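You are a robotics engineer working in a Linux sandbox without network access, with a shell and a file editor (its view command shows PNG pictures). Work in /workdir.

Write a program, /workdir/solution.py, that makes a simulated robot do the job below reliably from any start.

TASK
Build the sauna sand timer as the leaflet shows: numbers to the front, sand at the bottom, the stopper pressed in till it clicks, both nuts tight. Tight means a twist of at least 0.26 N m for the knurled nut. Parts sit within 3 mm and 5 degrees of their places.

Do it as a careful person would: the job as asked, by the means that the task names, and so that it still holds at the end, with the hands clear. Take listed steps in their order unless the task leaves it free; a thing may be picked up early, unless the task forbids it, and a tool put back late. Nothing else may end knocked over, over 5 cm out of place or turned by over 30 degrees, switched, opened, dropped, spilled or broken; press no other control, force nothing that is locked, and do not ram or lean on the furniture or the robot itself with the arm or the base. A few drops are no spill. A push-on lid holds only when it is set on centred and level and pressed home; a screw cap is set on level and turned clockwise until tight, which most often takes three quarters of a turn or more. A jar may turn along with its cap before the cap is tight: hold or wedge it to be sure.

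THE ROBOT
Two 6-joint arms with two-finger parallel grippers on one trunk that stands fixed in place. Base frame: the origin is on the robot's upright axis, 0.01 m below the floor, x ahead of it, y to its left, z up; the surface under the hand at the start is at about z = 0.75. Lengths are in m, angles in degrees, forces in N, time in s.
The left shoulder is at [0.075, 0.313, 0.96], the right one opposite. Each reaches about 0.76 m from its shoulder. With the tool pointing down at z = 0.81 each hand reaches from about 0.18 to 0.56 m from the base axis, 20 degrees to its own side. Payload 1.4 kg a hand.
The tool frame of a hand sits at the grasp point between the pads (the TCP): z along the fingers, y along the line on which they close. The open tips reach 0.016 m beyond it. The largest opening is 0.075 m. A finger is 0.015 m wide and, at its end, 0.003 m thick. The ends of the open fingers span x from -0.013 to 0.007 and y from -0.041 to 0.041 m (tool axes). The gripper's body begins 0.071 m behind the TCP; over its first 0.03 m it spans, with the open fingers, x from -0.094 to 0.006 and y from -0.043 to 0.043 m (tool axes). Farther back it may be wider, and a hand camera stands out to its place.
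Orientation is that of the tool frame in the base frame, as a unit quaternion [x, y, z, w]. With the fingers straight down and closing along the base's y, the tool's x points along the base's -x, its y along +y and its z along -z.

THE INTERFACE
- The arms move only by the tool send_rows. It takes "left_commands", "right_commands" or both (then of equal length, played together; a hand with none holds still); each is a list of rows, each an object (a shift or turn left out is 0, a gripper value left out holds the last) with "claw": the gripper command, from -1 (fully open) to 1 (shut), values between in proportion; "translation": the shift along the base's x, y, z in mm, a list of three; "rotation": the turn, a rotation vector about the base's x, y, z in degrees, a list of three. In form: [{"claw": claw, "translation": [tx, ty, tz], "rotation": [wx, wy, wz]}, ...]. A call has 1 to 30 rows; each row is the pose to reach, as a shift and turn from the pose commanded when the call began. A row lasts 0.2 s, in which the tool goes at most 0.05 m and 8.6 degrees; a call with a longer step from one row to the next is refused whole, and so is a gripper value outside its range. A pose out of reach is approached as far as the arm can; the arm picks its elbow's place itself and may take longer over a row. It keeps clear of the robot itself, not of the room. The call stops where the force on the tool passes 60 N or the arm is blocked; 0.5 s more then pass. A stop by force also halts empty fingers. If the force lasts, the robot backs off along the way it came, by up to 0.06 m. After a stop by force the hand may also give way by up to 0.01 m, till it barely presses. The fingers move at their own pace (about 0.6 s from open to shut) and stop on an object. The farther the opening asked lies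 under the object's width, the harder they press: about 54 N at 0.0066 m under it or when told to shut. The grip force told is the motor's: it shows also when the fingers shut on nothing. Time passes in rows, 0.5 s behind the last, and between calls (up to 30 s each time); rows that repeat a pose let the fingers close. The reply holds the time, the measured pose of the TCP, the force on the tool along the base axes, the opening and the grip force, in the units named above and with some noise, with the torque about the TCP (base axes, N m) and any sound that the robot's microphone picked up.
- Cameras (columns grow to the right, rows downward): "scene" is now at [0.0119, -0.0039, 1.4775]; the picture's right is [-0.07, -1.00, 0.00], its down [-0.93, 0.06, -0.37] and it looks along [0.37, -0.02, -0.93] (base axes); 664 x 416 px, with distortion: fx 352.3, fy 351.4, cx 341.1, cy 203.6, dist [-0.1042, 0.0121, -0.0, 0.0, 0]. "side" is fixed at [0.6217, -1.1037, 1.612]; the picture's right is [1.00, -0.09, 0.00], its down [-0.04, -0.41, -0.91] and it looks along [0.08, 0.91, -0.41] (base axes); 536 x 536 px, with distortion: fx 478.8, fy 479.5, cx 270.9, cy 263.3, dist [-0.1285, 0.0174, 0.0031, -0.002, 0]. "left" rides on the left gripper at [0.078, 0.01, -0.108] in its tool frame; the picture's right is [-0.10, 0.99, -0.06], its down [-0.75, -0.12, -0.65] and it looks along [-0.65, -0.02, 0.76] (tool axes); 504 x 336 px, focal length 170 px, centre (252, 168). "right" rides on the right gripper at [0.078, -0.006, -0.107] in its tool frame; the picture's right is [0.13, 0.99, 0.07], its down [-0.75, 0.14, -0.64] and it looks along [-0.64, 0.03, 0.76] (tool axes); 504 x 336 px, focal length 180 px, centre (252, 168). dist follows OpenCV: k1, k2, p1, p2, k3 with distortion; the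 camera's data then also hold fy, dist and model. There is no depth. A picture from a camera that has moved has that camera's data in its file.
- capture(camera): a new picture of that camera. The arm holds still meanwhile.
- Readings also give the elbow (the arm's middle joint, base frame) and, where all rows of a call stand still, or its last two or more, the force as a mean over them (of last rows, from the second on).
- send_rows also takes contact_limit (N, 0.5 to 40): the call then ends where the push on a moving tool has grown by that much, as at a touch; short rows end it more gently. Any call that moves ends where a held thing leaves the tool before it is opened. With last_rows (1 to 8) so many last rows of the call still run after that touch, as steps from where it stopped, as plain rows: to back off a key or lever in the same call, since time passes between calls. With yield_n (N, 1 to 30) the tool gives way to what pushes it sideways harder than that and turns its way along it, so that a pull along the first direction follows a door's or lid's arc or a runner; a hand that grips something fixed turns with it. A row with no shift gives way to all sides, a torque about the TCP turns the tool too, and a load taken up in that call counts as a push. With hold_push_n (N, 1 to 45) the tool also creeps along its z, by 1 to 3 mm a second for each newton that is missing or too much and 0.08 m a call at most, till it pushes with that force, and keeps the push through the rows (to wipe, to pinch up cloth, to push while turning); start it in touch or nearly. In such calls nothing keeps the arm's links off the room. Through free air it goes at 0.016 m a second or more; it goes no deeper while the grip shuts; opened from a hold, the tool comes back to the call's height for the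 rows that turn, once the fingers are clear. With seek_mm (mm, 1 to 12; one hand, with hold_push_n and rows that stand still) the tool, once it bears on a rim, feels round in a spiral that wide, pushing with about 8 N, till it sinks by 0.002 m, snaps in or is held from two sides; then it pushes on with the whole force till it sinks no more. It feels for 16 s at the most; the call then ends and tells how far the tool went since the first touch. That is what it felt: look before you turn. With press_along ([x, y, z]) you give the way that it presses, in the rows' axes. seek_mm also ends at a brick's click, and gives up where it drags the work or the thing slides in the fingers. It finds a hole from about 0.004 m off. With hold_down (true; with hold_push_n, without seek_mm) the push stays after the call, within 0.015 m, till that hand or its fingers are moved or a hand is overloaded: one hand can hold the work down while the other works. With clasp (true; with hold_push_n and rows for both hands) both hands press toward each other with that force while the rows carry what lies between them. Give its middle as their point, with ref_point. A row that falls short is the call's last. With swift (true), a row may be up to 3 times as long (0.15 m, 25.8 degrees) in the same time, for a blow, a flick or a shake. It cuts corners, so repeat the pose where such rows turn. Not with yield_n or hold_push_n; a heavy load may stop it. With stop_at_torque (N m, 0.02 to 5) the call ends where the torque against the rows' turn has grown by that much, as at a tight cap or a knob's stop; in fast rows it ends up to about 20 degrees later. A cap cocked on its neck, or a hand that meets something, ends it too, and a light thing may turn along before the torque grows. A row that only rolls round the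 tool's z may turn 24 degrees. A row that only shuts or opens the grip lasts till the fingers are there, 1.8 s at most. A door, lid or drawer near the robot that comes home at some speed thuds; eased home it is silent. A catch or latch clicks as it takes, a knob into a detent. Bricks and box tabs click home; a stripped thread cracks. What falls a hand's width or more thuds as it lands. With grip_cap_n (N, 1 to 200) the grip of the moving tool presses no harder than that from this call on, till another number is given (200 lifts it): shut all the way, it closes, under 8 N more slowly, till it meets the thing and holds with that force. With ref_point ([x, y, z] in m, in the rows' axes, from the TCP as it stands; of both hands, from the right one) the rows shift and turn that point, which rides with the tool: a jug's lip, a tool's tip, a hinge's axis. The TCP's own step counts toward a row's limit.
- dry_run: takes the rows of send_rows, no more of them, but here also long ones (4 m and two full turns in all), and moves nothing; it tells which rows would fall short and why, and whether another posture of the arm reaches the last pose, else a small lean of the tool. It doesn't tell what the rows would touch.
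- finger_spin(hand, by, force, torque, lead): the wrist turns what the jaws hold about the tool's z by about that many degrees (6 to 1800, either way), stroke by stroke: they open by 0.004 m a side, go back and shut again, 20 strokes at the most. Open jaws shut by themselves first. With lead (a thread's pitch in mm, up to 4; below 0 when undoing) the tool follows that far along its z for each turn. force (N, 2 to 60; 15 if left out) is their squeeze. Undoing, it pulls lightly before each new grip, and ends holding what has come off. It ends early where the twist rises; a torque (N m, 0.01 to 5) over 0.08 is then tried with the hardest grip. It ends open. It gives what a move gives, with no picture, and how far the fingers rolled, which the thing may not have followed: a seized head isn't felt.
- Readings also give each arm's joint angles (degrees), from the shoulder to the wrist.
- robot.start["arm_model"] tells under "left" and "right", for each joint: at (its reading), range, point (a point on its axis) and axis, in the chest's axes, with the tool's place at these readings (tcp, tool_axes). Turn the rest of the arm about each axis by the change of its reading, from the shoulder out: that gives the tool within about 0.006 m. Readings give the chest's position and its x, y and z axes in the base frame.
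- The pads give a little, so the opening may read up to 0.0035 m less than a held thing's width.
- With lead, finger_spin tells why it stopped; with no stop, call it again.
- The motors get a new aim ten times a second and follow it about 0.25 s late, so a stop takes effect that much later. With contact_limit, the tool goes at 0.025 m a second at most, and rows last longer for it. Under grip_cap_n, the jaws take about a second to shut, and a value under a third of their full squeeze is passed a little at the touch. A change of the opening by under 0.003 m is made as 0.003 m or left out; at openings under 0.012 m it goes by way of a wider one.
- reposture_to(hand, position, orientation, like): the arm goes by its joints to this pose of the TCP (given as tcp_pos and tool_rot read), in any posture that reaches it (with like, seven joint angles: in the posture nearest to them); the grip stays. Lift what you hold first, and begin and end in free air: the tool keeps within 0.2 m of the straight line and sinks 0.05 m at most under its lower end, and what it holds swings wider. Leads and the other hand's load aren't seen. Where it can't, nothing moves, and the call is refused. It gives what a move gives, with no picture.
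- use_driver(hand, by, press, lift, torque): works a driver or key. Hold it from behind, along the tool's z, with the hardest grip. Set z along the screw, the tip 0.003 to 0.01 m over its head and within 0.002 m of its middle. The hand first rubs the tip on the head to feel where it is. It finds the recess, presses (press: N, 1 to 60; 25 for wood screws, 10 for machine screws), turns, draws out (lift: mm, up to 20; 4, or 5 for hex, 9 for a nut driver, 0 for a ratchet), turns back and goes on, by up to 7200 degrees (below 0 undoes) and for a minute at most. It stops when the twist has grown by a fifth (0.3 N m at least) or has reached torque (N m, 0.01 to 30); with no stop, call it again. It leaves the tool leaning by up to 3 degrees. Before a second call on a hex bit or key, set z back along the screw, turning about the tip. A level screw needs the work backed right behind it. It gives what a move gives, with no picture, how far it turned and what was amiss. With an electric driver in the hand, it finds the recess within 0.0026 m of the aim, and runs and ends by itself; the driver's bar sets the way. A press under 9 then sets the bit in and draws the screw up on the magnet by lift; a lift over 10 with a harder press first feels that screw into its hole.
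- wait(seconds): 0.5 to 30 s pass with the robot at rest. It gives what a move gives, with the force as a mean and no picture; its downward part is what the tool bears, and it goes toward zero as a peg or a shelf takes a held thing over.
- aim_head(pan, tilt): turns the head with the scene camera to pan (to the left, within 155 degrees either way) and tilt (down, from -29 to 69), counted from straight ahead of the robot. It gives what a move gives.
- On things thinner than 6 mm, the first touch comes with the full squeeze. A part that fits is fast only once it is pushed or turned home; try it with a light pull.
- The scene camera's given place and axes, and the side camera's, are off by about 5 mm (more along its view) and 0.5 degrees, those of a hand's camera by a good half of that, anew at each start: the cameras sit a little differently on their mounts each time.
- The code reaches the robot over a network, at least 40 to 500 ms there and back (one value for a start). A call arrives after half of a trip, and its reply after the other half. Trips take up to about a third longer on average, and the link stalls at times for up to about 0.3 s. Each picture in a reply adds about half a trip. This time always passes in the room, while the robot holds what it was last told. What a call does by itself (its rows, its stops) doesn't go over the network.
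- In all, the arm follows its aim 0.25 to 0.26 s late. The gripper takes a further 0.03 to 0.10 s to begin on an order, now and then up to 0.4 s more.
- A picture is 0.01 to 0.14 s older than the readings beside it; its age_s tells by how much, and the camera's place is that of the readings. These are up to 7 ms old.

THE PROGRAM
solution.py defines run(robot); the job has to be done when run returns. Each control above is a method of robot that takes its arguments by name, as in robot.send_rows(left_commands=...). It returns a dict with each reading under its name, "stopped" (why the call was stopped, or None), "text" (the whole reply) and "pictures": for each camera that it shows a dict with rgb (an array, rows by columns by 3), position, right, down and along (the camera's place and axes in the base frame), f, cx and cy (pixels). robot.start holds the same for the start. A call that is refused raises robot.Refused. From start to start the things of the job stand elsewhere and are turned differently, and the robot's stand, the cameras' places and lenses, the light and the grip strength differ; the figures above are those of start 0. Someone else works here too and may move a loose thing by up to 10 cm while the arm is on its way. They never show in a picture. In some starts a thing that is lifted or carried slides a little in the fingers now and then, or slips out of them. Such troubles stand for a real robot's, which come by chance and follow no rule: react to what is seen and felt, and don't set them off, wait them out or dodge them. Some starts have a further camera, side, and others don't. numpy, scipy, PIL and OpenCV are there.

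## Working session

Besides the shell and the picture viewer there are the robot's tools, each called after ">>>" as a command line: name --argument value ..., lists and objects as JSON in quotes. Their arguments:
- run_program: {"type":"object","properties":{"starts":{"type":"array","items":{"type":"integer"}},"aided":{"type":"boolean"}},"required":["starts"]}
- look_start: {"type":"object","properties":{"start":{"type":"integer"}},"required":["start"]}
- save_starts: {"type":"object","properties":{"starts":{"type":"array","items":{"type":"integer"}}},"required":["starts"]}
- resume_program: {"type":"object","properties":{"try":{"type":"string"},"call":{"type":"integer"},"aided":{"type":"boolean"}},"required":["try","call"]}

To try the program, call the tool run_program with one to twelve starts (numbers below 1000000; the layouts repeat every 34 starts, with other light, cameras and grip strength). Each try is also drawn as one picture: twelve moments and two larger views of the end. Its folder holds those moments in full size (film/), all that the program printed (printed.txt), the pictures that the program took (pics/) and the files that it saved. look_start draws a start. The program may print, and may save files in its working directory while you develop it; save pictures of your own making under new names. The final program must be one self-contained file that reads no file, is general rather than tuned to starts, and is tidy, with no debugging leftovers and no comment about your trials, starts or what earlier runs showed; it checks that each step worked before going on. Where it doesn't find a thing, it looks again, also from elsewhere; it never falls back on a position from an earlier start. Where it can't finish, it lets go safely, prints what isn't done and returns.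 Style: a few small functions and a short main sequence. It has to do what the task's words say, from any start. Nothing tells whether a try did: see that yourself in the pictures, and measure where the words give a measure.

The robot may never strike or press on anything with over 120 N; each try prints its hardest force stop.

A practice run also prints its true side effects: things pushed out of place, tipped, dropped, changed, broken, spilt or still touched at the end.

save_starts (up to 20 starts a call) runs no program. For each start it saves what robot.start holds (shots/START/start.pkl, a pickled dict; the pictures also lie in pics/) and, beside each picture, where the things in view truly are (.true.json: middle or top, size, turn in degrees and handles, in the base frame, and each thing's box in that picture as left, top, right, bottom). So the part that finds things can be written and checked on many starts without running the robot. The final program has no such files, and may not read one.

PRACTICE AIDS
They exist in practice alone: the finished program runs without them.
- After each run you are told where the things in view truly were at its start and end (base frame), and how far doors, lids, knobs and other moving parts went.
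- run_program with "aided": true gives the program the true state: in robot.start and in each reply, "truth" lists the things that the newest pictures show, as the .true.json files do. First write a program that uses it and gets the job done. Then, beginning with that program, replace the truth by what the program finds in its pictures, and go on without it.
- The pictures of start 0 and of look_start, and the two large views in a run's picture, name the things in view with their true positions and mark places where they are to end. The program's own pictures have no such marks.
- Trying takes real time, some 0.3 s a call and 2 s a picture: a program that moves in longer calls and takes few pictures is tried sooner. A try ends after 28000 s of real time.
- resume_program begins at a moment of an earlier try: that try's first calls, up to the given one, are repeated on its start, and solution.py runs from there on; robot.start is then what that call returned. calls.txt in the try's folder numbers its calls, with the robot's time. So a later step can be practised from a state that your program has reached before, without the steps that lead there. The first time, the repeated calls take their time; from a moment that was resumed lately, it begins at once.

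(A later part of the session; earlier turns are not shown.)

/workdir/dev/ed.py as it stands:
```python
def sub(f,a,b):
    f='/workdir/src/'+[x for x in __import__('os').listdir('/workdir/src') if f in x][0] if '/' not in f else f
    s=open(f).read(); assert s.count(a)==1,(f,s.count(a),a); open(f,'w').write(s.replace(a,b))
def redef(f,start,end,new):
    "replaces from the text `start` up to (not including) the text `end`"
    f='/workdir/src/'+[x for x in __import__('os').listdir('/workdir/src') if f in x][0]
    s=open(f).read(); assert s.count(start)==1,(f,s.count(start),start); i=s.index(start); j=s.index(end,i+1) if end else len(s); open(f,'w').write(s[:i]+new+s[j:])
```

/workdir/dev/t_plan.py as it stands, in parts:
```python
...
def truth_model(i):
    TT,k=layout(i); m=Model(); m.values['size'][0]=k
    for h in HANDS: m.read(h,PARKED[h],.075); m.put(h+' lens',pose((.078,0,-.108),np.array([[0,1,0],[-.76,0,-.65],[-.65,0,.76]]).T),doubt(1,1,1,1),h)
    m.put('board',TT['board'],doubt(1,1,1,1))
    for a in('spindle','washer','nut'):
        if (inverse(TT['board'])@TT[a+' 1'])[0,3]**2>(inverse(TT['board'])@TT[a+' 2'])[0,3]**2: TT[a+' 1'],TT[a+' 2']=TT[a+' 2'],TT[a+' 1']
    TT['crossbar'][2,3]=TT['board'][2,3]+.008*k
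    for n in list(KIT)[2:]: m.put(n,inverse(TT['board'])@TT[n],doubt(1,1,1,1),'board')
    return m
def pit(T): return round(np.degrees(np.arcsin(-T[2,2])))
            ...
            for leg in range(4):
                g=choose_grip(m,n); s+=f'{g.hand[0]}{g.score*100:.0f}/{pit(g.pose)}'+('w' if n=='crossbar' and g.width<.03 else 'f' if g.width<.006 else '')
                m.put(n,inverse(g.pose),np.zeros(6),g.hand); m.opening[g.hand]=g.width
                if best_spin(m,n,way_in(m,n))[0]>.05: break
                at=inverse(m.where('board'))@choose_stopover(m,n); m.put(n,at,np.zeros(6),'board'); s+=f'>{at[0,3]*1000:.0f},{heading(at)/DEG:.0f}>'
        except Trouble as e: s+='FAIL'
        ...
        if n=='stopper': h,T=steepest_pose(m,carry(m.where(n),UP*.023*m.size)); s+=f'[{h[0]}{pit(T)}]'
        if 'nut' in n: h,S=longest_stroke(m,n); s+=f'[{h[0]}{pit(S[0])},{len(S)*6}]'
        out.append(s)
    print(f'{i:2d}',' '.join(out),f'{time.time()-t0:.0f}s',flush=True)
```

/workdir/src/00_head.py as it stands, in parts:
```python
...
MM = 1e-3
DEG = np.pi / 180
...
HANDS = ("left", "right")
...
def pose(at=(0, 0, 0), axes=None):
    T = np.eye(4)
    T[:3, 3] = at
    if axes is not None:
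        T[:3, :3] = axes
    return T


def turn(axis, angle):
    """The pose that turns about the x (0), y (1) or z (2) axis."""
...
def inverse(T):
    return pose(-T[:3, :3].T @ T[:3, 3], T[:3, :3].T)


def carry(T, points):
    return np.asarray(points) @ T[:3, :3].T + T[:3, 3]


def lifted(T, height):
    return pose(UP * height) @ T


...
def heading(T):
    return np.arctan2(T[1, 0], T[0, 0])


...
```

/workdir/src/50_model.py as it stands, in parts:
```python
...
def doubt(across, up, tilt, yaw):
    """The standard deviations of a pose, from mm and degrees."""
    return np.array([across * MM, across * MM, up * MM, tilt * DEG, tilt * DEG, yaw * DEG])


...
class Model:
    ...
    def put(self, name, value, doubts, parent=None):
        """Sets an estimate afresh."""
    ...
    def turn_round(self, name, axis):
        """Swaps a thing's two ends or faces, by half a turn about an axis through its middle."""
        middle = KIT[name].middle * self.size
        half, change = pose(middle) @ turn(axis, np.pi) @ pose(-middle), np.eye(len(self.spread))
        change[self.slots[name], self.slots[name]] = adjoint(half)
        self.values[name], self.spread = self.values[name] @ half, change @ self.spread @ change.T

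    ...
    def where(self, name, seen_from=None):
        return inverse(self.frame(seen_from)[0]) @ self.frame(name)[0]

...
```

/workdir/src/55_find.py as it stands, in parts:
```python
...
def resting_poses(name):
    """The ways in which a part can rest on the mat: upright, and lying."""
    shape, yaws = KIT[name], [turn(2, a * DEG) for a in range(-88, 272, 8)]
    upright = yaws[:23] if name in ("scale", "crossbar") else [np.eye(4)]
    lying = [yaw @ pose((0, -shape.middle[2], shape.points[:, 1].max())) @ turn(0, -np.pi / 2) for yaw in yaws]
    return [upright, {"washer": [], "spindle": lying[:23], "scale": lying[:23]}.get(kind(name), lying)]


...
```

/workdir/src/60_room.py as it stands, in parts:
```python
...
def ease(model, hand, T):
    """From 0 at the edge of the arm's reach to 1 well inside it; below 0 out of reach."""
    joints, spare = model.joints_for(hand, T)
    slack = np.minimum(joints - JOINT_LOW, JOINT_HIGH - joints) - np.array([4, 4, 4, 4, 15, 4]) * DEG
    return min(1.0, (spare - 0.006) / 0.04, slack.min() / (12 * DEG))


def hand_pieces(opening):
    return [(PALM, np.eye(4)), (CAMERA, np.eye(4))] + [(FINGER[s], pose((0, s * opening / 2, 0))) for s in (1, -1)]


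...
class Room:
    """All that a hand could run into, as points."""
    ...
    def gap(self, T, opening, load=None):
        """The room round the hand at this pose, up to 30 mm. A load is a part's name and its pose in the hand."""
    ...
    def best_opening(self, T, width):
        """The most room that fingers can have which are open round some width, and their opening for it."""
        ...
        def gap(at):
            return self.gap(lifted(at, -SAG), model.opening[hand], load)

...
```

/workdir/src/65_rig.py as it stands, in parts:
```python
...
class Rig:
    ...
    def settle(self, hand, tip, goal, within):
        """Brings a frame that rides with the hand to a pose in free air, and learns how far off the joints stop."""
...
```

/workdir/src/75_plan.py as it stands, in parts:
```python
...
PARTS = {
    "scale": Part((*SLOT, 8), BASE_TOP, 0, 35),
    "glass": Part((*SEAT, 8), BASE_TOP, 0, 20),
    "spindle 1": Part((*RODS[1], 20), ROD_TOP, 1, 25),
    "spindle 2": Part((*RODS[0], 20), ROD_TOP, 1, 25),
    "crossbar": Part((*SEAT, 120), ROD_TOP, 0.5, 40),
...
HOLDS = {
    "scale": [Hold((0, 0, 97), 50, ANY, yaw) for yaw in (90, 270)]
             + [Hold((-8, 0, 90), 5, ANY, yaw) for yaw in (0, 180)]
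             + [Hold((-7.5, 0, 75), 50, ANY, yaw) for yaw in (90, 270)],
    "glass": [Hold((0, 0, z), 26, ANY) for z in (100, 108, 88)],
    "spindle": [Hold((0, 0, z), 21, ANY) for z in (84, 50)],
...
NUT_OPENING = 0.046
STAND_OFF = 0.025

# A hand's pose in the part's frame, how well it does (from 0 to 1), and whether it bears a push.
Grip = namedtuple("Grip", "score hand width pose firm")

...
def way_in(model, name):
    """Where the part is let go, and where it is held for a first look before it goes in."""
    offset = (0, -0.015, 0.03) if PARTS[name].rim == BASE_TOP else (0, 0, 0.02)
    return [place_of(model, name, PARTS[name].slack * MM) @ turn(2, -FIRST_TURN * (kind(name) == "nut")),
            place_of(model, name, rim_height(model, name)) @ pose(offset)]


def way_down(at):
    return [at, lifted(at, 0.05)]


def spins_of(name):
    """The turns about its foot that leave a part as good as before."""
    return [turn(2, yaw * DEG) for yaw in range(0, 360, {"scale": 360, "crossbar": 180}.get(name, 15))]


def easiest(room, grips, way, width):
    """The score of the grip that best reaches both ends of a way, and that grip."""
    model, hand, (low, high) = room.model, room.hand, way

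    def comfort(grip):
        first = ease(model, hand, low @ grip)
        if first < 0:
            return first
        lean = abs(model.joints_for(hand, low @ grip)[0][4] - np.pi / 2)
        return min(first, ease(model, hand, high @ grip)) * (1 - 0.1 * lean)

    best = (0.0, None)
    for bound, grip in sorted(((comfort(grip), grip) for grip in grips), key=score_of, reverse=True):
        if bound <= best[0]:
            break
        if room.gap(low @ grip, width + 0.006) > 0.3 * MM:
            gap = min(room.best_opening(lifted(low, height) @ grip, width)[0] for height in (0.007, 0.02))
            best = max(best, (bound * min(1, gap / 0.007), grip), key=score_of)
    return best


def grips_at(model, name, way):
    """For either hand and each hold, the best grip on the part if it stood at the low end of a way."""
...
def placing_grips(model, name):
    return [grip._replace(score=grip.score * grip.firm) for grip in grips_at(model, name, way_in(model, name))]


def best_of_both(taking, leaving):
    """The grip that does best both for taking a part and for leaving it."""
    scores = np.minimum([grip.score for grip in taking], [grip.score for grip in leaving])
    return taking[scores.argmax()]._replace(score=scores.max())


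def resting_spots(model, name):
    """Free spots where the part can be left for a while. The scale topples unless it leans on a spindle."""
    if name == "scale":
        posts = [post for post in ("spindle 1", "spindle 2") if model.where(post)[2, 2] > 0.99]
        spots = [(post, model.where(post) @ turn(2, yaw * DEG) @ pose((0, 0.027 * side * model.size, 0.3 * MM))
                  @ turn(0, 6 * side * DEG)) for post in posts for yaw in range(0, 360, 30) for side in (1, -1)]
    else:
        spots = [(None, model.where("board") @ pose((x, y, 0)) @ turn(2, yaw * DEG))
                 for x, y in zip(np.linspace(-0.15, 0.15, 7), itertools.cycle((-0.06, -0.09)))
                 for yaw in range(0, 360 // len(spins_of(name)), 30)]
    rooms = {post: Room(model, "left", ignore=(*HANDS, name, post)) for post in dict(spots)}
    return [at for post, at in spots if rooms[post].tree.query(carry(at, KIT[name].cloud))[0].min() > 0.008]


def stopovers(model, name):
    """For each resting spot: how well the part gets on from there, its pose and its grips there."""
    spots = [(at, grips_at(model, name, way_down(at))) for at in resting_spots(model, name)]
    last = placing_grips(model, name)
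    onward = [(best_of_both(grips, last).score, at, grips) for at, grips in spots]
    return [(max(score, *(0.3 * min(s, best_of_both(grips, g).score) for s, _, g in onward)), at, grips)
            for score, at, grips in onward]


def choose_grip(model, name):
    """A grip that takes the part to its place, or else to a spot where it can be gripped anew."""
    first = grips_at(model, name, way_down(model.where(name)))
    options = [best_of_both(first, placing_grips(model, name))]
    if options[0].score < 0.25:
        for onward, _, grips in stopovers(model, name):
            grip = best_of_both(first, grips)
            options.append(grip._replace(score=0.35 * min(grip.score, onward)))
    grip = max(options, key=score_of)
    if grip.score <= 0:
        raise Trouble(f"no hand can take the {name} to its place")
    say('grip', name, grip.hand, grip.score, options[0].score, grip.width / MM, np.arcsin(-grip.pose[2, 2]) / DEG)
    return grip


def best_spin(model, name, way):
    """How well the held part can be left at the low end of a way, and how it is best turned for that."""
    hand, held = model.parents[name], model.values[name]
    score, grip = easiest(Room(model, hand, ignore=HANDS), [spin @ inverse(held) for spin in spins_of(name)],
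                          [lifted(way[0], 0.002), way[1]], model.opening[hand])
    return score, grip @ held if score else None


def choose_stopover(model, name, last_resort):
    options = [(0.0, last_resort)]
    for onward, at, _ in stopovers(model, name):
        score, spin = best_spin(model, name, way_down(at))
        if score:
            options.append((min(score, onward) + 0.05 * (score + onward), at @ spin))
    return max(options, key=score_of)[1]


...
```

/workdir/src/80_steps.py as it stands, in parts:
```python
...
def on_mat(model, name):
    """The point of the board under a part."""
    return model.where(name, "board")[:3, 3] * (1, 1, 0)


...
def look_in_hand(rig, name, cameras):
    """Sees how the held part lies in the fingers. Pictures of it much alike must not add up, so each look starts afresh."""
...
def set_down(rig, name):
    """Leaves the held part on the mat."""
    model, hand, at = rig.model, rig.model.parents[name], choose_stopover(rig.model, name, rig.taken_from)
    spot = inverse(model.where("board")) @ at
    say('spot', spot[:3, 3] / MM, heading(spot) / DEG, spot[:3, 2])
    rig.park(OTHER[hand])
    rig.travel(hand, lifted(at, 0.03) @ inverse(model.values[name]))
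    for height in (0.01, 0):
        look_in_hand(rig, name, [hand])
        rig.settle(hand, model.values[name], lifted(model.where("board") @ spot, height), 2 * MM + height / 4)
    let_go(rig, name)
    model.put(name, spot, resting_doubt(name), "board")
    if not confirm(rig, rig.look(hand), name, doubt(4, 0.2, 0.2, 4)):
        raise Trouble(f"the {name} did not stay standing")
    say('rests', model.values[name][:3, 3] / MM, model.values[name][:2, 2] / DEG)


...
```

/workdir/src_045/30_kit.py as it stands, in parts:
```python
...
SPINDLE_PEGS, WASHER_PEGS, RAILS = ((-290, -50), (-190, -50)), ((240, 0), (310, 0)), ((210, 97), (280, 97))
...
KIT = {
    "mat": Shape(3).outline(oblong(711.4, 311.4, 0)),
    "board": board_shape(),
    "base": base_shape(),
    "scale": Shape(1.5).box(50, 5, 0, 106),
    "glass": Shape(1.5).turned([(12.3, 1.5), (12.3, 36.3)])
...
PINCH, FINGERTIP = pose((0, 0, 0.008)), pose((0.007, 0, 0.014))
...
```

```bash
cd /workdir/dev; export OMP_NUM_THREADS=1 OPENBLAS_NUM_THREADS=1
sed -i 's/choose_stopover(m,n)/choose_stopover(m,n,np.eye(4))/; s/if best_spin(m,n,way_in(m,n))\[0\]>.05: break/if g.firm and best_spin(m,n,way_in(m,n))[0]>.05: break/; s/len(S)\*6/len(S)*8/' t_plan.py
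(python t_plan.py $(seq 0 2 33) > /tmp/p0.txt 2>&1 &  python t_plan.py $(seq 1 2 33) > /tmp/p1.txt 2>&1; wait); sort -n /tmp/p0.txt /tmp/p1.txt
```

```text
 0 sc:l39/66f gl:l96/50 sp:l99/50 sp:l99/50 cr:l59/50 st:l100/66[l74] wa:l88/48 wa:r92/54 nu:l92/54[l74,168] nu:r87/48[l50,144] 6s
 1 sc:l28/50>-204,90>r81/26 gl:l90/42 sp:r99/50 sp:l96/42 cr:r46/65 st:r92/54[r58] wa:r88/48 wa:r96/60 nu:r86/48[l34,128] nu:r91/54[r50,128] 18s
 2 sc:l88/82 gl:l97/50 sp:l100/50 sp:l97/50 cr:l88/60 st:l99/66[l74] wa:l100/66 wa:l96/60 nu:l99/66[l82,232] nu:l100/66[l82,224] 7s
 3 sc:l20/50>-195,-100>l56/66 gl:l98/50 sp:l99/50 sp:l100/50 cr:l71/50 st:l92/60[l66] wa:l89/48 wa:r88/48 nu:l92/60[l58,152] nu:l92/54[l50,128] 17s
 4 sc:l28/58>-134,71>r80/18 gl:l96/50 sp:r96/42 sp:l99/50 cr:r65/55 st:r89/48[l58] wa:r84/42 wa:r92/54 nu:l83/42[l42,144] nu:r88/48[r42,120] 17s
 5 sc:l29/58>-131,83>r82/18 gl:l96/50 sp:r96/42 sp:l100/50 cr:r17/54>150,-90>l47/42 st:l90/54[l58] wa:r81/42 wa:r92/54 nu:r78/42[l50,128] nu:r90/54[r42,128] 26s
 6 sc:l28/58>-134,83>r80/18 gl:l90/42 sp:r97/50 sp:l96/42 cr:FAIL st:r88/48[r54] wa:r88/48 wa:r92/54 nu:r82/42[l42,112] nu:r87/48[r42,120] 19s
 7 sc:l29/58>-155,77>r82/18 gl:l91/42 sp:r96/50 sp:l96/42 cr:FAIL st:r88/48[r54] wa:r82/48 wa:r92/54 nu:r82/42[l42,112] nu:r87/48[r42,128] 23s
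 8 sc:l38/74f gl:l96/50 sp:l99/50 sp:l99/50 cr:r84/60 st:r96/60[l70] wa:r92/54 wa:r100/66 nu:l92/54[l74,168] nu:r99/66[r66,144] 9s
 9 sc:l29/66>-142,66>r83/18 gl:l96/50 sp:r93/34 sp:l100/50 cr:r49/40 st:l88/48[l58] wa:r58/42 wa:r88/48 nu:l88/48[l58,128] nu:r82/42[l42,112] 15s
10 sc:l28/50>-234,92>r81/18 gl:l96/50 sp:l94/42 sp:l99/50 cr:r80/48 st:l96/60[l66] wa:r88/48 wa:r100/66 nu:l92/54[l58,152] nu:r96/60[r58,144] 15s
11 sc:l28/58>-191,72>r81/18 gl:l96/50 sp:r99/50 sp:l99/50 cr:r89/60 st:r99/66[r66] wa:r92/54 wa:r100/66 nu:r91/54[l66,160] nu:r100/66[r74,160] 22s
12 sc:l29/50>-143,74>r83/18 gl:l96/50 sp:r93/34 sp:l100/50 cr:FAIL st:l88/48[l58] wa:r54/42 wa:r88/48 nu:l88/48[l42,152] nu:r82/42[l42,112] 21s
13 sc:l84/66f gl:l95/50 sp:l94/50 sp:l95/50 cr:l80/48 st:l99/66[l74] wa:l92/54 wa:r92/54 nu:l100/66[l82,224] nu:r90/54[l82,176] 8s
14 sc:l29/58>-151,62>r84/18 gl:l90/42 sp:r99/50 sp:l96/50 cr:r79/60 st:r96/60[r62] wa:r92/54 wa:r96/60 nu:r90/54[r42,128] nu:r95/60[r58,128] 18s
15 sc:l84/66f gl:l96/50 sp:l99/50 sp:l100/50 cr:l72/50 st:l100/66[l74] wa:l92/54 wa:r94/60 nu:l96/60[l82,232] nu:r91/54[l74,160] 8s
16 sc:l28/50>-240,88>r81/18 gl:l96/50 sp:r100/50 sp:l99/50 cr:r96/66 st:r99/66[r74] wa:r100/66 wa:r100/66 nu:r96/66[r74,160] nu:r99/66[r82,224] 20s
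17 sc:l27/50>-155,90>r78/18 gl:l92/42 sp:r96/42 sp:l97/50 cr:r51/48 st:r96/60[r62] wa:r89/48 wa:r99/66 nu:r87/48[l34,128] nu:r98/66[r50,160] 17s
18 sc:l28/50>-208,78>r81/18 gl:l96/50 sp:r99/50 sp:l99/50 cr:r82/48 st:l99/66[l66] wa:r92/54 wa:r100/66 nu:l92/54[l74,152] nu:r100/66[r66,160] 16s
19 sc:l28/66>-138,82>r80/18 gl:l97/50 sp:l99/50 sp:l99/50 cr:r74/55 st:l99/66[l74] wa:l92/54 wa:r92/54 nu:l100/66[l82,224] nu:l92/54[l66,152] 17s
20 sc:l71/58f gl:l96/50 sp:l99/50 sp:l99/50 cr:r84/54 st:r92/54[l74] wa:r88/48 wa:r100/66 nu:l96/60[l82,224] nu:r98/66[l58,152] 8s
21 sc:l28/58>-210,86>r80/26 gl:l97/50 sp:l99/50 sp:l100/50 cr:r84/54 st:l96/60[l66] wa:r88/48 wa:r100/66 nu:l96/60[l58,144] nu:r98/66[r50,160] 16s
22 sc:l13/50>-240,90>r83/26 gl:l89/34 sp:r93/42 sp:l93/34 cr:r80/60 st:r91/54[r54] wa:r84/42 wa:r92/54 nu:r82/42[l26,112] nu:r90/54[r42,136] 14s
23 sc:l28/50>-235,105>r80/18 gl:r89/34 sp:r99/50 sp:r94/42 cr:r89/60 st:r96/60[r70] wa:r96/60 wa:r100/66 nu:r94/60[r42,144] nu:r99/66[r74,168] 20s
24 sc:l59/66f gl:l96/50 sp:l99/50 sp:l99/50 cr:r88/54 st:l100/66[l70] wa:r92/54 wa:r100/66 nu:l92/54[l82,184] nu:r100/66[r66,160] 8s
25 sc:l18/50>-193,88>r80/18 gl:l98/50 sp:l96/42 sp:l99/50 cr:l52/45 st:l92/54[l58] wa:l84/42 wa:r92/54 nu:l91/54[l34,144] nu:r91/54[r50,120] 17s
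26 sc:l84/66f gl:l96/50 sp:l99/50 sp:l99/50 cr:r86/60 st:l100/66[l74] wa:l90/54 wa:r99/66 nu:l96/60[l82,224] nu:r98/66[l66,152] 8s
27 sc:l29/50>-200,81>r82/18 gl:l96/50 sp:l100/50 sp:l99/50 cr:r64/40 st:l96/60[l66] wa:l84/42 wa:r88/48 nu:l92/54[l66,152] nu:r83/42[l42,136] 17s
28 sc:l62/42 gl:l96/50 sp:r99/50 sp:l100/50 cr:r81/65 st:l99/66[r70] wa:r96/60 wa:r100/66 nu:r94/60[l66,160] nu:r97/66[r82,176] 8s
29 sc:l59/50 gl:l96/50 sp:l99/50 sp:l99/50 cr:r68/42 st:r96/60[l66] wa:r88/48 wa:r100/66 nu:l96/60[l66,152] nu:r98/66[r58,144] 8s
30 sc:l84/66f gl:l95/50 sp:l100/50 sp:l96/50 cr:r71/50 st:l99/66[l74] wa:l88/48 wa:r89/54 nu:l96/60[l82,224] nu:r87/48[l66,152] 7s
31 sc:l28/50>-241,102>r80/18 gl:l92/42 sp:r100/50 sp:l93/42 cr:r84/54 st:r100/66[r66] wa:r96/60 wa:r99/66 nu:r92/54[r42,136] nu:r100/66[r74,160] 19s
32 sc:l28/50>-152,101>r80/18 gl:l97/50 sp:r97/42 sp:l96/50 cr:r85/60 st:r92/54[r58] wa:r88/48 wa:r96/60 nu:l86/48[l42,120] nu:r95/60[r50,144] 18s
33 sc:l83/74f gl:l96/50 sp:l99/50 sp:l97/50 cr:r67/55 st:l100/66[l74] wa:l88/48 wa:r96/60 nu:l96/60[l82,224] nu:r91/54[l50,160] 8s
```

```bash
cd /workdir/dev; export OMP_NUM_THREADS=1 OPENBLAS_NUM_THREADS=1
cat > t_cb3.py <<'E'
from t_plan import *
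lib.say=lambda *a:0
np.set_printoptions(precision=2,suppress=True,linewidth=200)
for i in map(int,sys.argv[1:]):
    m=truth_model(i)
    for n in list(PARTS)[:4]: m.put(n,pose(np.array(PARTS[n].place)*MM*m.size),doubt(1,1,1,1),'base')
    n='crossbar'; lab=[(h,o,p) for h in 'lr' for o,H in enumerate(HOLDS[n]) for p in H.pitches]
    f=grips_at(m,n,way_down(m.where(n))); l=placing_grips(m,n)
    print(i,m.size,m.where(n)[:3,3],heading(m.where(n))/DEG,'base',m.where('base')[:3,3],heading(m.where('base'))/DEG)
    print(' first',[(a,round(g.score,2)) for a,g in zip(lab,f) if g.score>0])
    print(' last',[(a,round(g.score,2)) for a,g in zip(lab,l) if g.score>0])
    room=Room(m,'right',ignore=HANDS)
    for hold in HOLDS[n][-2:]:
      for pitch in hold.pitches:
        for sp in spins_of(n):
            T=m.where(n)@sp@turn(2, hold.yaw * DEG) @ pose(np.array(hold.point)*MM*m.size) @ turn(0, hold.cant * DEG) @ turn(1, (90 + pitch) * DEG)@inverse(PINCH)
            if ease(m,'right',T)>0: print('  ',hold.cant,pitch,round(ease(m,'right',T),2),round(ease(m,'right',lifted(T,.05)),2),[round(room.gap(T,hold.width*MM*m.size+e)/MM,1) for e in (.004,.006,.008,.012)],[round(room.best_opening(lifted(T,h),hold.width*MM*m.size)[0]/MM,1) for h in (0,.007,.02)])
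E
python t_cb3.py 6 7 12 5 | sed 's/np.float64//g'
```

```text
6 0.9266666666666667 [ 0.65 -0.24  0.77] 116.00000000000001 base [ 0.56 -0.03  0.76] -80.0
 first [(('r', 3, 66), (0.56)), (('r', 3, 72), (0.37)), (('r', 3, 78), (0.17)), (('r', 4, 78), (0.04)), (('r', 4, 84), (0.22)), (('r', 4, 90), (0.36)), (('r', 5, 84), (0.21)), (('r', 5, 90), (0.09)), (('r', 6, 90), (0.06)), (('r', 7, 82), (0.39)), (('r', 7, 90), (0.41)), (('r', 8, 82), (0.13)), (('r', 8, 90), (0.25))]
 last [(('l', 0, 42), (0.05)), (('l', 1, 42), (0.25)), (('l', 3, 42), (0.72)), (('l', 3, 48), (0.76)), (('l', 3, 54), (0.48)), (('l', 3, 60), (0.14)), (('l', 5, 42), (0.66)), (('l', 5, 48), (0.71)), (('l', 5, 54), (0.75)), (('l', 5, 60), (0.68)), (('l', 5, 66), (0.38)), (('l', 5, 72), (0.02)), (('r', 3, 90), (0.14)), (('r', 4, 42), (0.55)), (('r', 4, 48), (0.52)), (('r', 4, 54), (0.46)), (('r', 4, 60), (0.38)), (('r', 4, 66), (0.26)), (('r', 4, 72), (0.1)), (('r', 6, 42), (0.47)), (('r', 6, 48), (0.49)), (('r', 6, 54), (0.49)), (('r', 6, 60), (0.46)), (('r', 6, 66), (0.41)), (('r', 6, 72), (0.3)), (('r', 6, 78), (0.18)), (('r', 6, 84), (0.05))]
   38 82 1.0 1.0 [(0.4), (1.0), (1.3), (1.0)] [(1.3), (4.3), (7.3)]
   38 90 1.0 1.0 [(0.4), (1.0), (1.2), (0.5)] [(1.2), (3.8), (7.3)]
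   38 98 1.0 1.0 [(0.2), (0.3), (1.2), (0.0)] [(1.2), (3.3), (7.3)]
   -38 82 0.34 0.34 [(0.7), (1.2), (1.3), (1.0)] [(1.3), (4.3), (7.3)]
   -38 90 0.63 0.63 [(0.3), (1.0), (1.2), (0.5)] [(1.2), (3.8), (7.3)]
   -38 98 0.86 0.86 [(-0.0), (0.3), (1.2), (0.0)] [(1.2), (3.3), (7.3)]
7 0.96 [ 0.65 -0.25  0.76] -39.0 base [ 0.56 -0.03  0.76] -85.0
 first [(('r', 0, 42), (0.8)), (('r', 0, 48), (0.54)), (('r', 0, 54), (0.17)), (('r', 1, 42), (0.77)), (('r', 1, 48), (0.79)), (('r', 1, 54), (0.47)), (('r', 1, 60), (0.1)), (('r', 2, 42), (0.54)), (('r', 2, 48), (0.22)), (('r', 3, 42), (0.68)), (('r', 3, 48), (0.73)), (('r', 3, 54), (0.79)), (('r', 3, 60), (0.86)), (('r', 3, 66), (0.6)), (('r', 3, 72), (0.16)), (('r', 5, 42), (0.62)), (('r', 5, 48), (0.67)), (('r', 5, 54), (0.73)), (('r', 5, 60), (0.8)), (('r', 5, 66), (0.84)), (('r', 5, 72), (0.81)), (('r', 5, 78), (0.45)), (('r', 5, 84), (0.08)), (('r', 7, 82), (0.37)), (('r', 7, 90), (0.06))]
 last [(('l', 3, 42), (0.72)), (('l', 3, 48), (0.62)), (('l', 3, 54), (0.37)), (('l', 3, 60), (0.07)), (('l', 5, 42), (0.66)), (('l', 5, 48), (0.7)), (('l', 5, 54), (0.75)), (('l', 5, 60), (0.55)), (('l', 5, 66), (0.29)), (('r', 3, 90), (0.14)), (('r', 4, 42), (0.68)), (('r', 4, 48), (0.68)), (('r', 4, 54), (0.59)), (('r', 4, 60), (0.46)), (('r', 4, 66), (0.29)), (('r', 4, 72), (0.08)), (('r', 6, 42), (0.62)), (('r', 6, 48), (0.66)), (('r', 6, 54), (0.69)), (('r', 6, 60), (0.62)), (('r', 6, 66), (0.53)), (('r', 6, 72), (0.37)), (('r', 6, 78), (0.2)), (('r', 6, 84), (0.04))]
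   38 82 1.0 0.91 [(0.6), (0.9), (1.6), (1.4)] [(1.6), (4.7), (7.6)]
   38 90 0.24 0.13 [(0.6), (0.9), (1.5), (0.8)] [(1.5), (4.2), (7.6)]
12 0.98 [ 0.63 -0.14  0.76] 102.0 base [0.55 0.06 0.76] -80.6531061829877
 first [(('r', 3, 78), (0.04)), (('r', 3, 84), (0.06)), (('r', 3, 90), (0.06)), (('r', 4, 60), (0.04)), (('r', 4, 66), (0.08)), (('r', 4, 72), (0.08)), (('r', 4, 78), (0.06)), (('r', 4, 84), (0.01)), (('r', 6, 72), (0.04)), (('r', 6, 78), (0.06)), (('r', 6, 84), (0.06)), (('r', 6, 90), (0.03)), (('r', 7, 82), (0.44)), (('r', 7, 90), (0.49)), (('r', 7, 98), (0.35)), (('r', 8, 82), (0.43)), (('r', 8, 90), (0.47)), (('r', 8, 98), (0.33))]
 last [(('l', 0, 42), (0.73)), (('l', 0, 48), (0.46)), (('l', 0, 54), (0.16)), (('l', 1, 42), (0.76)), (('l', 1, 48), (0.6)), (('l', 1, 54), (0.34)), (('l', 1, 60), (0.06)), (('l', 2, 42), (0.54)), (('l', 2, 48), (0.26)), (('l', 3, 42), (0.72)), (('l', 3, 48), (0.76)), (('l', 3, 54), (0.8)), (('l', 3, 60), (0.85)), (('l', 3, 66), (0.89)), (('l', 3, 72), (0.61)), (('l', 3, 78), (0.26)), (('l', 5, 42), (0.65)), (('l', 5, 48), (0.7)), (('l', 5, 54), (0.74)), (('l', 5, 60), (0.79)), (('l', 5, 66), (0.83)), (('l', 5, 72), (0.8)), (('l', 5, 78), (0.77)), (('l', 5, 84), (0.47)), (('l', 5, 90), (0.19)), (('r', 4, 42), (0.37)), (('r', 4, 48), (0.24)), (('r', 4, 54), (0.07)), (('r', 6, 42), (0.48)), (('r', 6, 48), (0.4)), (('r', 6, 54), (0.3)), (('r', 6, 60), (0.17))]
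   38 82 1.0 1.0 [(0.7), (0.8), (1.7), (1.6)] [(1.7), (4.9), (7.7)]
   38 90 1.0 1.0 [(0.6), (0.8), (1.6), (1.1)] [(1.6), (4.4), (7.7)]
   38 98 1.0 1.0 [(0.6), (0.8), (1.0), (0.6)] [(1.0), (3.9), (7.7)]
   -38 82 1.0 1.0 [(0.6), (1.6), (1.7), (1.6)] [(1.7), (4.9), (7.7)]
   -38 90 1.0 1.0 [(0.6), (0.9), (1.6), (1.1)] [(1.6), (4.4), (7.7)]
   -38 98 1.0 1.0 [(-0.2), (0.8), (1.0), (0.6)] [(1.0), (3.9), (7.7)]
5 0.9666666666666667 [ 0.61 -0.2   0.77] 145.0 base [0.53 0.02 0.76] -87.97859029931188
 first [(('r', 0, 42), (0.8)), (('r', 0, 48), (0.82)), (('r', 0, 54), (0.84)), (('r', 0, 60), (0.47)), (('r', 0, 66), (0.06)), (('r', 1, 48), (0.81)), (('r', 1, 54), (0.85)), (('r', 1, 60), (0.77)), (('r', 1, 66), (0.41)), (('r', 2, 42), (0.74)), (('r', 2, 48), (0.78)), (('r', 2, 54), (0.5)), (('r', 2, 60), (0.12)), (('r', 3, 42), (0.69)), (('r', 3, 48), (0.74)), (('r', 3, 54), (0.8)), (('r', 3, 60), (0.86)), (('r', 3, 66), (0.9)), (('r', 3, 72), (0.87)), (('r', 3, 78), (0.45)), (('r', 3, 84), (0.03)), (('r', 5, 48), (0.64)), (('r', 5, 54), (0.74)), (('r', 5, 60), (0.8)), (('r', 5, 66), (0.84)), (('r', 5, 72), (0.81)), (('r', 5, 78), (0.77)), (('r', 5, 84), (0.69)), (('r', 5, 90), (0.32)), (('r', 6, 54), (0.04)), (('r', 7, 82), (0.42)), (('r', 7, 90), (0.45)), (('r', 7, 98), (0.08))]
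 last [(('l', 0, 42), (0.39)), (('l', 0, 48), (0.13)), (('l', 1, 42), (0.47)), (('l', 1, 48), (0.25)), (('l', 1, 54), (0.0)), (('l', 2, 42), (0.24)), (('l', 3, 42), (0.71)), (('l', 3, 48), (0.76)), (('l', 3, 54), (0.8)), (('l', 3, 60), (0.85)), (('l', 3, 66), (0.72)), (('l', 3, 72), (0.4)), (('l', 3, 78), (0.09)), (('l', 5, 42), (0.65)), (('l', 5, 48), (0.7)), (('l', 5, 54), (0.74)), (('l', 5, 60), (0.78)), (('l', 5, 66), (0.83)), (('l', 5, 72), (0.8)), (('l', 5, 78), (0.56)), (('l', 5, 84), (0.29)), (('l', 5, 90), (0.04)), (('r', 1, 42), (0.09)), (('r', 4, 42), (0.68)), (('r', 4, 48), (0.73)), (('r', 4, 54), (0.75)), (('r', 4, 60), (0.54)), (('r', 4, 66), (0.29)), (('r', 6, 42), (0.62)), (('r', 6, 48), (0.67)), (('r', 6, 54), (0.71)), (('r', 6, 60), (0.76)), (('r', 6, 66), (0.69)), (('r', 6, 72), (0.44)), (('r', 6, 78), (0.19))]
   38 82 1.0 1.0 [(0.6), (0.9), (1.6), (1.5)] [(1.6), (4.8), (7.6)]
   38 90 1.0 1.0 [(0.6), (0.9), (1.5), (0.9)] [(1.5), (4.2), (7.6)]
   38 98 0.36 0.24 [(0.5), (0.6), (1.1), (0.5)] [(1.1), (3.8), (7.6)]
```

```bash
cd /workdir/dev; export OMP_NUM_THREADS=1 OPENBLAS_NUM_THREADS=1
cat > t_cb4.py <<'E'
from t_plan import *
lib.say=lambda *a:0
np.set_printoptions(precision=2,suppress=True,linewidth=200)
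for i in map(int,sys.argv[1:]):
    m=truth_model(i)
    for n in list(PARTS)[:4]: m.put(n,pose(np.array(PARTS[n].place)*MM*m.size),doubt(1,1,1,1),'base')
    n='crossbar'; lab=[(h,o,p) for h in 'lr' for o,H in enumerate(HOLDS[n]) for p in H.pitches]
    for s,at,g in stopovers(m,n):
        b=inverse(m.where('board'))@at; print(round(s,2),b[:2,3],round(heading(b)/DEG),sorted({(a[:2]) for a,x in zip(lab,g) if x.score>0}))
    m.put(n,pose((0,-.09,0)),np.zeros(6),'board')
    room=Room(m,'right',ignore=HANDS)
    for hold in HOLDS[n][3::2]:
      for pitch in hold.pitches:
            T=m.where(n)@turn(2, hold.yaw * DEG) @ pose(np.array(hold.point)*MM*m.size) @ turn(0, hold.cant * DEG) @ turn(1, (90 + pitch) * DEG)@inverse(PINCH)
            print('  ',hold.cant,pitch,[round(min(carry(T@at,s.corners)[:,2].min() for s,at in hand_pieces(hold.width*MM*m.size+e))/MM-m.where('board')[2,3]/MM,1) for e in (0,.004,.006,.008,.012)])
E
python t_cb4.py 7 | sed 's/np.float64//g'
```

```text
0.0 [-0.15 -0.06] 60 [('l', 0), ('l', 1), ('l', 2)]
0.0 [-0.1  -0.09] 0 [('l', 0), ('l', 1), ('l', 2), ('r', 0), ('r', 1), ('r', 2)]
0.0 [-0.05 -0.06] 0 [('l', 0), ('l', 1), ('l', 2), ('r', 0), ('r', 1), ('r', 2)]
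0.0 [-0.05 -0.06] 150 [('l', 0), ('l', 1), ('l', 2), ('r', 0), ('r', 1), ('r', 2)]
0.0 [ 0.   -0.09] 0 [('l', 0), ('l', 1), ('l', 2), ('r', 0), ('r', 1), ('r', 2)]
0.0 [ 0.05 -0.06] 0 [('l', 0), ('l', 1), ('l', 2), ('r', 0), ('r', 1), ('r', 2)]
0.0 [ 0.05 -0.06] 30 [('l', 0), ('l', 1), ('l', 2), ('r', 0), ('r', 1), ('r', 2)]
   18 42 [(-5.4), (-6.1), (-6.4), (-6.7), (-7.3)]
   18 48 [(-5.3), (-6.0), (-6.3), (-6.6), (-7.2)]
   18 54 [(-5.2), (-5.8), (-6.1), (-6.4), (-7.0)]
   18 60 [(-4.9), (-5.5), (-5.8), (-6.1), (-6.7)]
   18 66 [(-4.5), (-5.1), (-5.4), (-5.7), (-6.3)]
   18 72 [(-4.0), (-4.6), (-5.0), (-5.3), (-5.9)]
   18 78 [(-3.5), (-4.1), (-4.4), (-4.7), (-5.3)]
   18 84 [(-4.0), (-4.6), (-4.9), (-5.2), (-5.8)]
   18 90 [(-4.5), (-5.1), (-5.4), (-5.7), (-6.3)]
   18 42 [(-5.4), (-6.1), (-6.4), (-6.7), (-7.3)]
   18 48 [(-5.3), (-6.0), (-6.3), (-6.6), (-7.2)]
   18 54 [(-5.2), (-5.8), (-6.1), (-6.4), (-7.0)]
   18 60 [(-4.9), (-5.5), (-5.8), (-6.1), (-6.7)]
   18 66 [(-4.5), (-5.1), (-5.4), (-5.7), (-6.3)]
   18 72 [(-4.0), (-4.6), (-5.0), (-5.3), (-5.9)]
   18 78 [(-3.5), (-4.1), (-4.4), (-4.7), (-5.3)]
   18 84 [(-4.0), (-4.6), (-4.9), (-5.2), (-5.8)]
   18 90 [(-4.5), (-5.1), (-5.4), (-5.7), (-6.3)]
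   38 82 [(-3.6), (-4.8), (-5.4), (-6.0), (-7.3)]
   38 90 [(-4.1), (-5.4), (-6.0), (-6.6), (-7.8)]
   38 98 [(-4.6), (-5.8), (-6.4), (-7.0), (-8.3)]
```

```bash
cd /workdir/dev; export OMP_NUM_THREADS=1 OPENBLAS_NUM_THREADS=1
cat > /tmp/e1.py <<'E'
from ed import *
sub('plan','''                 for yaw in range(0, 360 // len(spins_of(name)), 30)]
''','''                 for yaw in range(0, 360 // len(spins_of(name)), 30)]
    if name == "crossbar":
        on_rails = model.where("board") @ pose(np.append(np.mean(RAILS, 0), 8) * MM * model.size)
        spots += [("board", on_rails @ turn(2, yaw * DEG)) for yaw in range(-40, 41, 10)]
''')
redef('plan','def stopovers','def choose_grip','''def stopovers(model, name):
    """For each resting spot: how well the part gets on from there, its pose, and the grips that can leave it there."""
    spots, last = resting_spots(model, name), placing_grips(model, name)
    taking = [grips_at(model, name, way_down(at)) for at in spots]
    leaving = [grips_at(model, name, way_down(at, DROP)) for at in spots] if name == "crossbar" else taking
    direct = [best_of_both(grips, last).score for grips in taking]
    return [(max(score, *(0.3 * min(s, best_of_both(grips, g).score) for s, g in zip(direct, leaving))), at, left)
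            for score, at, grips, left in zip(direct, spots, taking, leaving)]


''')
sub('plan','''def way_down(at):
    return [at, lifted(at, 0.05)]
''','''def way_down(at, short=0.0):
    return [lifted(at, short), lifted(at, 0.05)]
''')
sub('plan','''STAND_OFF = 0.025
''','''STAND_OFF = 0.025
# A canted hand meets the mat so much sooner than the crossbar in it.
DROP = 0.007
''')
sub('plan','best_spin(model, name, way_down(at))','best_spin(model, name, way_down(at, DROP * (name == "crossbar")))')
E
PYTHONPATH=. python /tmp/e1.py; sed -i 's/\bDROP\b/CANT_DROP/g' ../src/75_plan.py
(python t_plan.py 5 6 1 9 > /tmp/p0.txt 2>&1 &  python t_plan.py 7 12 4 22 > /tmp/p1.txt 2>&1; wait); sort -n /tmp/p0.txt /tmp/p1.txt
```

```text
 1 sc:l28/50>-204,90>r81/26 gl:l90/42 sp:r99/50 sp:l96/42 cr:r46/65 st:r92/54[r58] wa:r88/48 wa:r96/60 nu:r86/48[l34,128] nu:r91/54[r50,128] 18s
 4 sc:l28/58>-134,71>r80/18 gl:l96/50 sp:r96/42 sp:l99/50 cr:r65/55 st:r89/48[l58] wa:r84/42 wa:r92/54 nu:l83/42[l42,144] nu:r88/48[r42,120] 18s
 5 sc:l29/58>-131,83>r82/18 gl:l96/50 sp:r96/42 sp:l100/50 cr:r26/54>237,-40>r76/55 st:l90/54[l58] wa:r81/42 wa:r92/54 nu:r78/42[l50,128] nu:r90/54[r42,128] 56s
 6 sc:l28/58>-134,83>r80/18 gl:l90/42 sp:r97/50 sp:l96/42 cr:r10/52w>227,160>r28/55 st:r88/48[r54] wa:r88/48 wa:r92/54 nu:r82/42[l42,112] nu:r87/48[r42,120] 39s
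 7 sc:l29/58>-155,77>r82/18 gl:l91/42 sp:r96/50 sp:l96/42 cr:r24/42>235,140>r69/50 st:r88/48[r54] wa:r82/48 wa:r92/54 nu:r82/42[l42,112] nu:r87/48[r42,128] 48s
 9 sc:l29/66>-142,66>r83/18 gl:l96/50 sp:r93/34 sp:l100/50 cr:r49/40 st:l88/48[l58] wa:r58/42 wa:r88/48 nu:l88/48[l58,128] nu:r82/42[l42,112] 14s
12 sc:l29/50>-143,74>r83/18 gl:l96/50 sp:r93/34 sp:l100/50 cr:r16/52w>100,180>l76/42 st:l88/48[l58] wa:r54/42 wa:r88/48 nu:l88/48[l42,152] nu:r82/42[l42,112] 47s
22 sc:l13/50>-240,90>r83/26 gl:l89/34 sp:r93/42 sp:l93/34 cr:r80/60 st:r91/54[r54] wa:r84/42 wa:r92/54 nu:r82/42[l26,112] nu:r90/54[r42,136] 13s
```

```bash
cd /workdir/dev; export OMP_NUM_THREADS=1 OPENBLAS_NUM_THREADS=1
cat > /tmp/e1.py <<'E'
from ed import *
sub('steps','''    for height in (0.01, 0):
        look_in_hand(rig, name, [hand])
        rig.settle(hand, model.values[name], lifted(model.where("board") @ spot, height), 2 * MM + height / 4)
''','''    room, T = Room(model, hand), at @ inverse(model.values[name])
    short = sum(room.gap(lifted(T, height), model.opening[hand] + SWEEP) < 0 for height in np.arange(0, CANT_DROP, MM)) * MM
    for height in (0.01, 0):
        look_in_hand(rig, name, [hand])
        rig.settle(hand, model.values[name], lifted(model.where("board") @ spot, short + height), 2 * MM + height / 4)
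''')
sub('plan','width + 0.006) > 0.3 * MM','width + SWEEP) > 0.3 * MM')
sub('plan','''STAND_OFF = 0.025
''','''STAND_OFF = 0.025
SWEEP = 0.006
''')
E
PYTHONPATH=. python /tmp/e1.py
cat > t_lie.py <<'E'
from t_plan import *
lib.say=lambda *a:0
n=sys.argv[1]; rng=np.random.default_rng(int(sys.argv[3]) if len(sys.argv)>3 else 0)
for it in range(int(sys.argv[2])):
    i=rng.integers(34); m=truth_model(i); t0=time.time()
    for o in list(PARTS)[:list(PARTS).index(n)]: m.put(o,pose(np.array(PARTS[o].place)*MM*m.size),doubt(1,1,1,1),'base')
    home=on_mat(m,n)
    while True:
        p=home*rng.uniform(.2,1)+np.append(rng.normal(size=2)*.05,0); R=resting_poses(n)[1]; T=pose(p)@turn(2,np.pi*rng.integers(2))@R[rng.integers(len(R))]
        m.put(n,T,np.zeros(6),'board')
        if n=='scale' and rng.integers(2): m.turn_round(n,2)
        if Room(m,'left',ignore=(*HANDS,n)).tree.query(carry(m.where(n),KIT[n].cloud))[0].min()>.003: break
    s=f'{i} {n} {(m.where(n)[:2,3]*1000).round()} {np.arctan2(*m.where(n)[1::-1,2])/DEG:.0f} {m.where(n)[2,1]:.0f}: '
    try:
        for leg in range(4):
            g=choose_grip(m,n); s+=f'{g.hand[0]}{g.score*100:.0f}/{pit(g.pose)}'+('f' if g.width<.006 else '')
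            m.put(n,inverse(g.pose),np.zeros(6),g.hand); m.opening[g.hand]=g.width
            if g.firm and best_spin(m,n,way_in(m,n))[0]>.05: break
            at=inverse(m.where('board'))@choose_stopover(m,n,np.eye(4)); m.put(n,at,np.zeros(6),'board'); s+=f'>{at[0,3]*1000:.0f},{heading(at)/DEG:.0f}>'
    except Trouble as e: s+='FAIL'
    print(s,f'{time.time()-t0:.0f}s',flush=True)
E
(python t_lie.py glass 14 > /tmp/p0.txt 2>&1; python t_lie.py scale 10 >> /tmp/p0.txt 2>&1 ) & (python t_lie.py "spindle 1" 14 > /tmp/p1.txt 2>&1;  python t_lie.py "stopper" 8 >> /tmp/p1.txt 2>&1;  python t_lie.py "nut 1" 8 >> /tmp/p1.txt 2>&1); wait; cat /tmp/p0.txt /tmp/p1.txt
```

```text
28 glass [468. 157.] -135 -1: l88/34 2s
23 glass [631. -66.] 48 -1: FAIL 7s
22 glass [463.   9.] -99 -1: r8/26 5s
0 glass [413. 245.] -2 -1: FAIL 6s
4 glass [499. 234.] -52 -1: FAIL 6s
2 glass [485. 377.] -82 -1: FAIL 6s
18 glass [640.  40.] 170 -1: FAIL 8s
16 glass [336. -20.] 7 -1: l39/10 2s
32 glass [542. 264.] -89 -1: FAIL 5s
27 glass [474. 181.] 16 -1: FAIL 5s
24 glass [371. 149.] 12 -1: l73/10 2s
18 glass [560. 127.] 166 -1: FAIL 7s
14 glass [603. 212.] -81 -1: FAIL 6s
27 glass [539. 224.] 120 -1: FAIL 5s
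28 scale [444. 236.] -175 -1: FAIL 7s
26 scale [449. 289.] -99 -1: FAIL 6s
15 scale [389. 370.] -72 1: FAIL 4s
15 scale [326. 124.] 72 1: FAIL 4s
4 scale [489. 323.] -68 -1: FAIL 5s
8 scale [483. 156.] 122 -1: FAIL 6s
8 scale [376. 279.] -42 1: FAIL 6s
10 scale [515. 243.] 96 1: l19/34>-231,103>r55/10 8s
14 scale [526.  57.] 179 1: FAIL 5s
8 scale [412. 230.] 22 -1: FAIL 6s
28 spindle 1 [477. 125.] -159 -1: l5/34 4s
18 spindle 1 [366. 175.] 62 -1: FAIL 4s
18 spindle 1 [370. 246.] -90 -1: l90/34 1s
18 spindle 1 [394.  91.] -74 -1: FAIL 4s
0 spindle 1 [430. 168.] 106 -1: l84/26 1s
31 spindle 1 [453. -74.] 98 -1: FAIL 4s
21 spindle 1 [584. 111.] 144 -1: FAIL 4s
33 spindle 1 [310. 182.] 8 -1: l83/18 1s
14 spindle 1 [561.  81.] 163 -1: r32/42 1s
30 spindle 1 [296. 364.] -109 -1: l89/34 1s
4 spindle 1 [443. 186.] -60 -1: FAIL 4s
17 spindle 1 [563. 110.] 86 -1: FAIL 3s
22 spindle 1 [483.  74.] -79 -1: FAIL 4s
4 spindle 1 [488. 124.] -120 -1: l86/34 1s
28 stopper [ 394. -162.] -47 -1: FAIL 2s
18 stopper [402. -27.] -146 -1: l79/42 0s
18 stopper [372.  -2.] -90 -1: FAIL 2s
18 stopper [402. -66.] -50 -1: r41/42 0s
0 stopper [460. -58.] -102 -1: FAIL 2s
33 stopper [382. -25.] -20 -1: FAIL 2s
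23 stopper [ 505. -298.] 76 -1: FAIL 2s
11 stopper [ 421. -106.] -11 -1: FAIL 2s
28 nut 1 [ 400. -152.] 145 -1: FAIL 3s
27 nut 1 [ 482. -188.] -72 -1: r18/42 2s
19 nut 1 [264. -72.] -77 -1: FAIL 2s
1 nut 1 [ 444. -201.] 109 -1: r63/42 0s
2 nut 1 [440. 110.] -78 -1: FAIL 2s
22 nut 1 [ 482. -263.] -103 -1: r70/42 0s
27 nut 1 [ 387. -104.] -16 -1: FAIL 2s
13 nut 1 [411.  29.] 31 -1: FAIL 2s
```

```bash
cd /workdir/dev; export OMP_NUM_THREADS=1 OPENBLAS_NUM_THREADS=1; awk '/> mount crossbar/{f=1} f{print} /missing/{if(f) exit}' ../runs/045_start47/log.txt | grep -v settle | cut -c1-170 | head -40; grep -h "TEXT" ../runs/*/log.txt | sed 's/^\[[0-9]*\] //; s/[0-9.]\+/N/g' | sort | uniq -c | sort -rn | cut -c1-220 | head -20
```

```text
[216] > mount crossbar 9.6 min
[221] > take crossbar
[221] grip crossbar left 0.84 0.84 42.84 54.0
[226] > confirm crossbar
[226] sight crossbar 0.89 0.9 152.75 155.87
[226] < confirm crossbar True
[229] > confirm crossbar
[229] sight crossbar 0.87 0.88 134.26 135.57
[229] < confirm crossbar True
[235] ! take crossbar the left hand is held back
[235] ! mount crossbar the left hand is held back
[235] > back_off
[237] > mount crossbar 10.4 min
[241] > search_for crossbar
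[244] > confirm crossbar
[244] sight crossbar 0.87 0.87 76.59 76.8
[244] < confirm crossbar True
[244] > take crossbar
[244] grip crossbar left 0.84 0.84 42.83 54.0
[250] > confirm crossbar
[250] sight crossbar 0.89 0.9 156.39 157.53
[250] < confirm crossbar True
[253] > confirm crossbar
[253] sight crossbar 0.87 0.88 137.46 139.11
[253] < confirm crossbar True
[257] width 42.83 42.2 34.0
[260] held (-1.2 -0.5 -0.5) (0.0 -0.3 -0.4) at (220.3 71.5 -87.8)
[260] sight crossbar 0.84 0.84 126.76 126.82
[260] spin 0.94
[260] > insert crossbar
[261] TEXT ['stopped in row 6 (left hand): the held thing left the tool; the commanded pose is now the measured one']
[261] ! insert crossbar stopped in row 6 (left hand): the held thing left the tool; the commanded pose is now the measured one
[261] ! mount crossbar stopped in row 6 (left hand): the held thing left the tool; the commanded pose is now the measured one
[261] > back_off
[262] > mount crossbar 11.4 min
[266] missing crossbar -0.04
      5 TEXT ['the left tool went since the first touch: [N, -N, -N]']
      5 TEXT ['stopped in row N (left hand): the held thing left the tool; the commanded pose is now the measured one']
      4 TEXT ['the left tool went since the first touch: [N, N, -N]']
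      4 TEXT ['stopped in row N (left hand): the torque grew by the amount asked; the commanded pose is now the measured one']
      3 TEXT ['the left tool went since the first touch: [N, -N, -N]', 'stopped in row N (left hand): it sank and bears again, or is held from two sides; the commanded pose is now the measured one']
      3 TEXT ['the left tool went since the first touch: [-N, N, -N]']
      3 TEXT ['heard: snap']
      2 TEXT ['left hand out of reach, approached as far as the arm can: row N (row N: the arm would meet the other arm; short by N m and N degrees)']
      1 TEXT ['the right tool went since the first touch: [-N, N, -N]', 'stopped in row N (right hand): it sank and bears again, or is held from two sides; the commanded pose is now the measured one']
      1 TEXT ['the left tool went since the first touch: [N, N, -N]', 'stopped in row N (left hand): it sank and bears again, or is held from two sides; the commanded pose is now the measured one']
      1 TEXT ['the left tool went since the first touch: [N, -N, N]']
      1 TEXT ['the left tool went since the first touch: [-N, N, -N]', 'stopped in row N (left hand): it sank and bears again, or is held from two sides; the commanded pose is now the measured one']
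      1 TEXT ['the left tool went since the first touch: [-N, -N, -N]']
      1 TEXT ['the left forearm leant on something, up to N N']
      1 TEXT ['stops so far: N', 'stopped in row N (right hand): the arm was blocked (hand on something outside); the commanded pose is now the measured one']
      1 TEXT ['stopped in row N (right hand): the torque grew by the amount asked; the commanded pose is now the measured one']
      1 TEXT ['stopped in row N (right hand): the held thing left the tool; the commanded pose is now the measured one']
```

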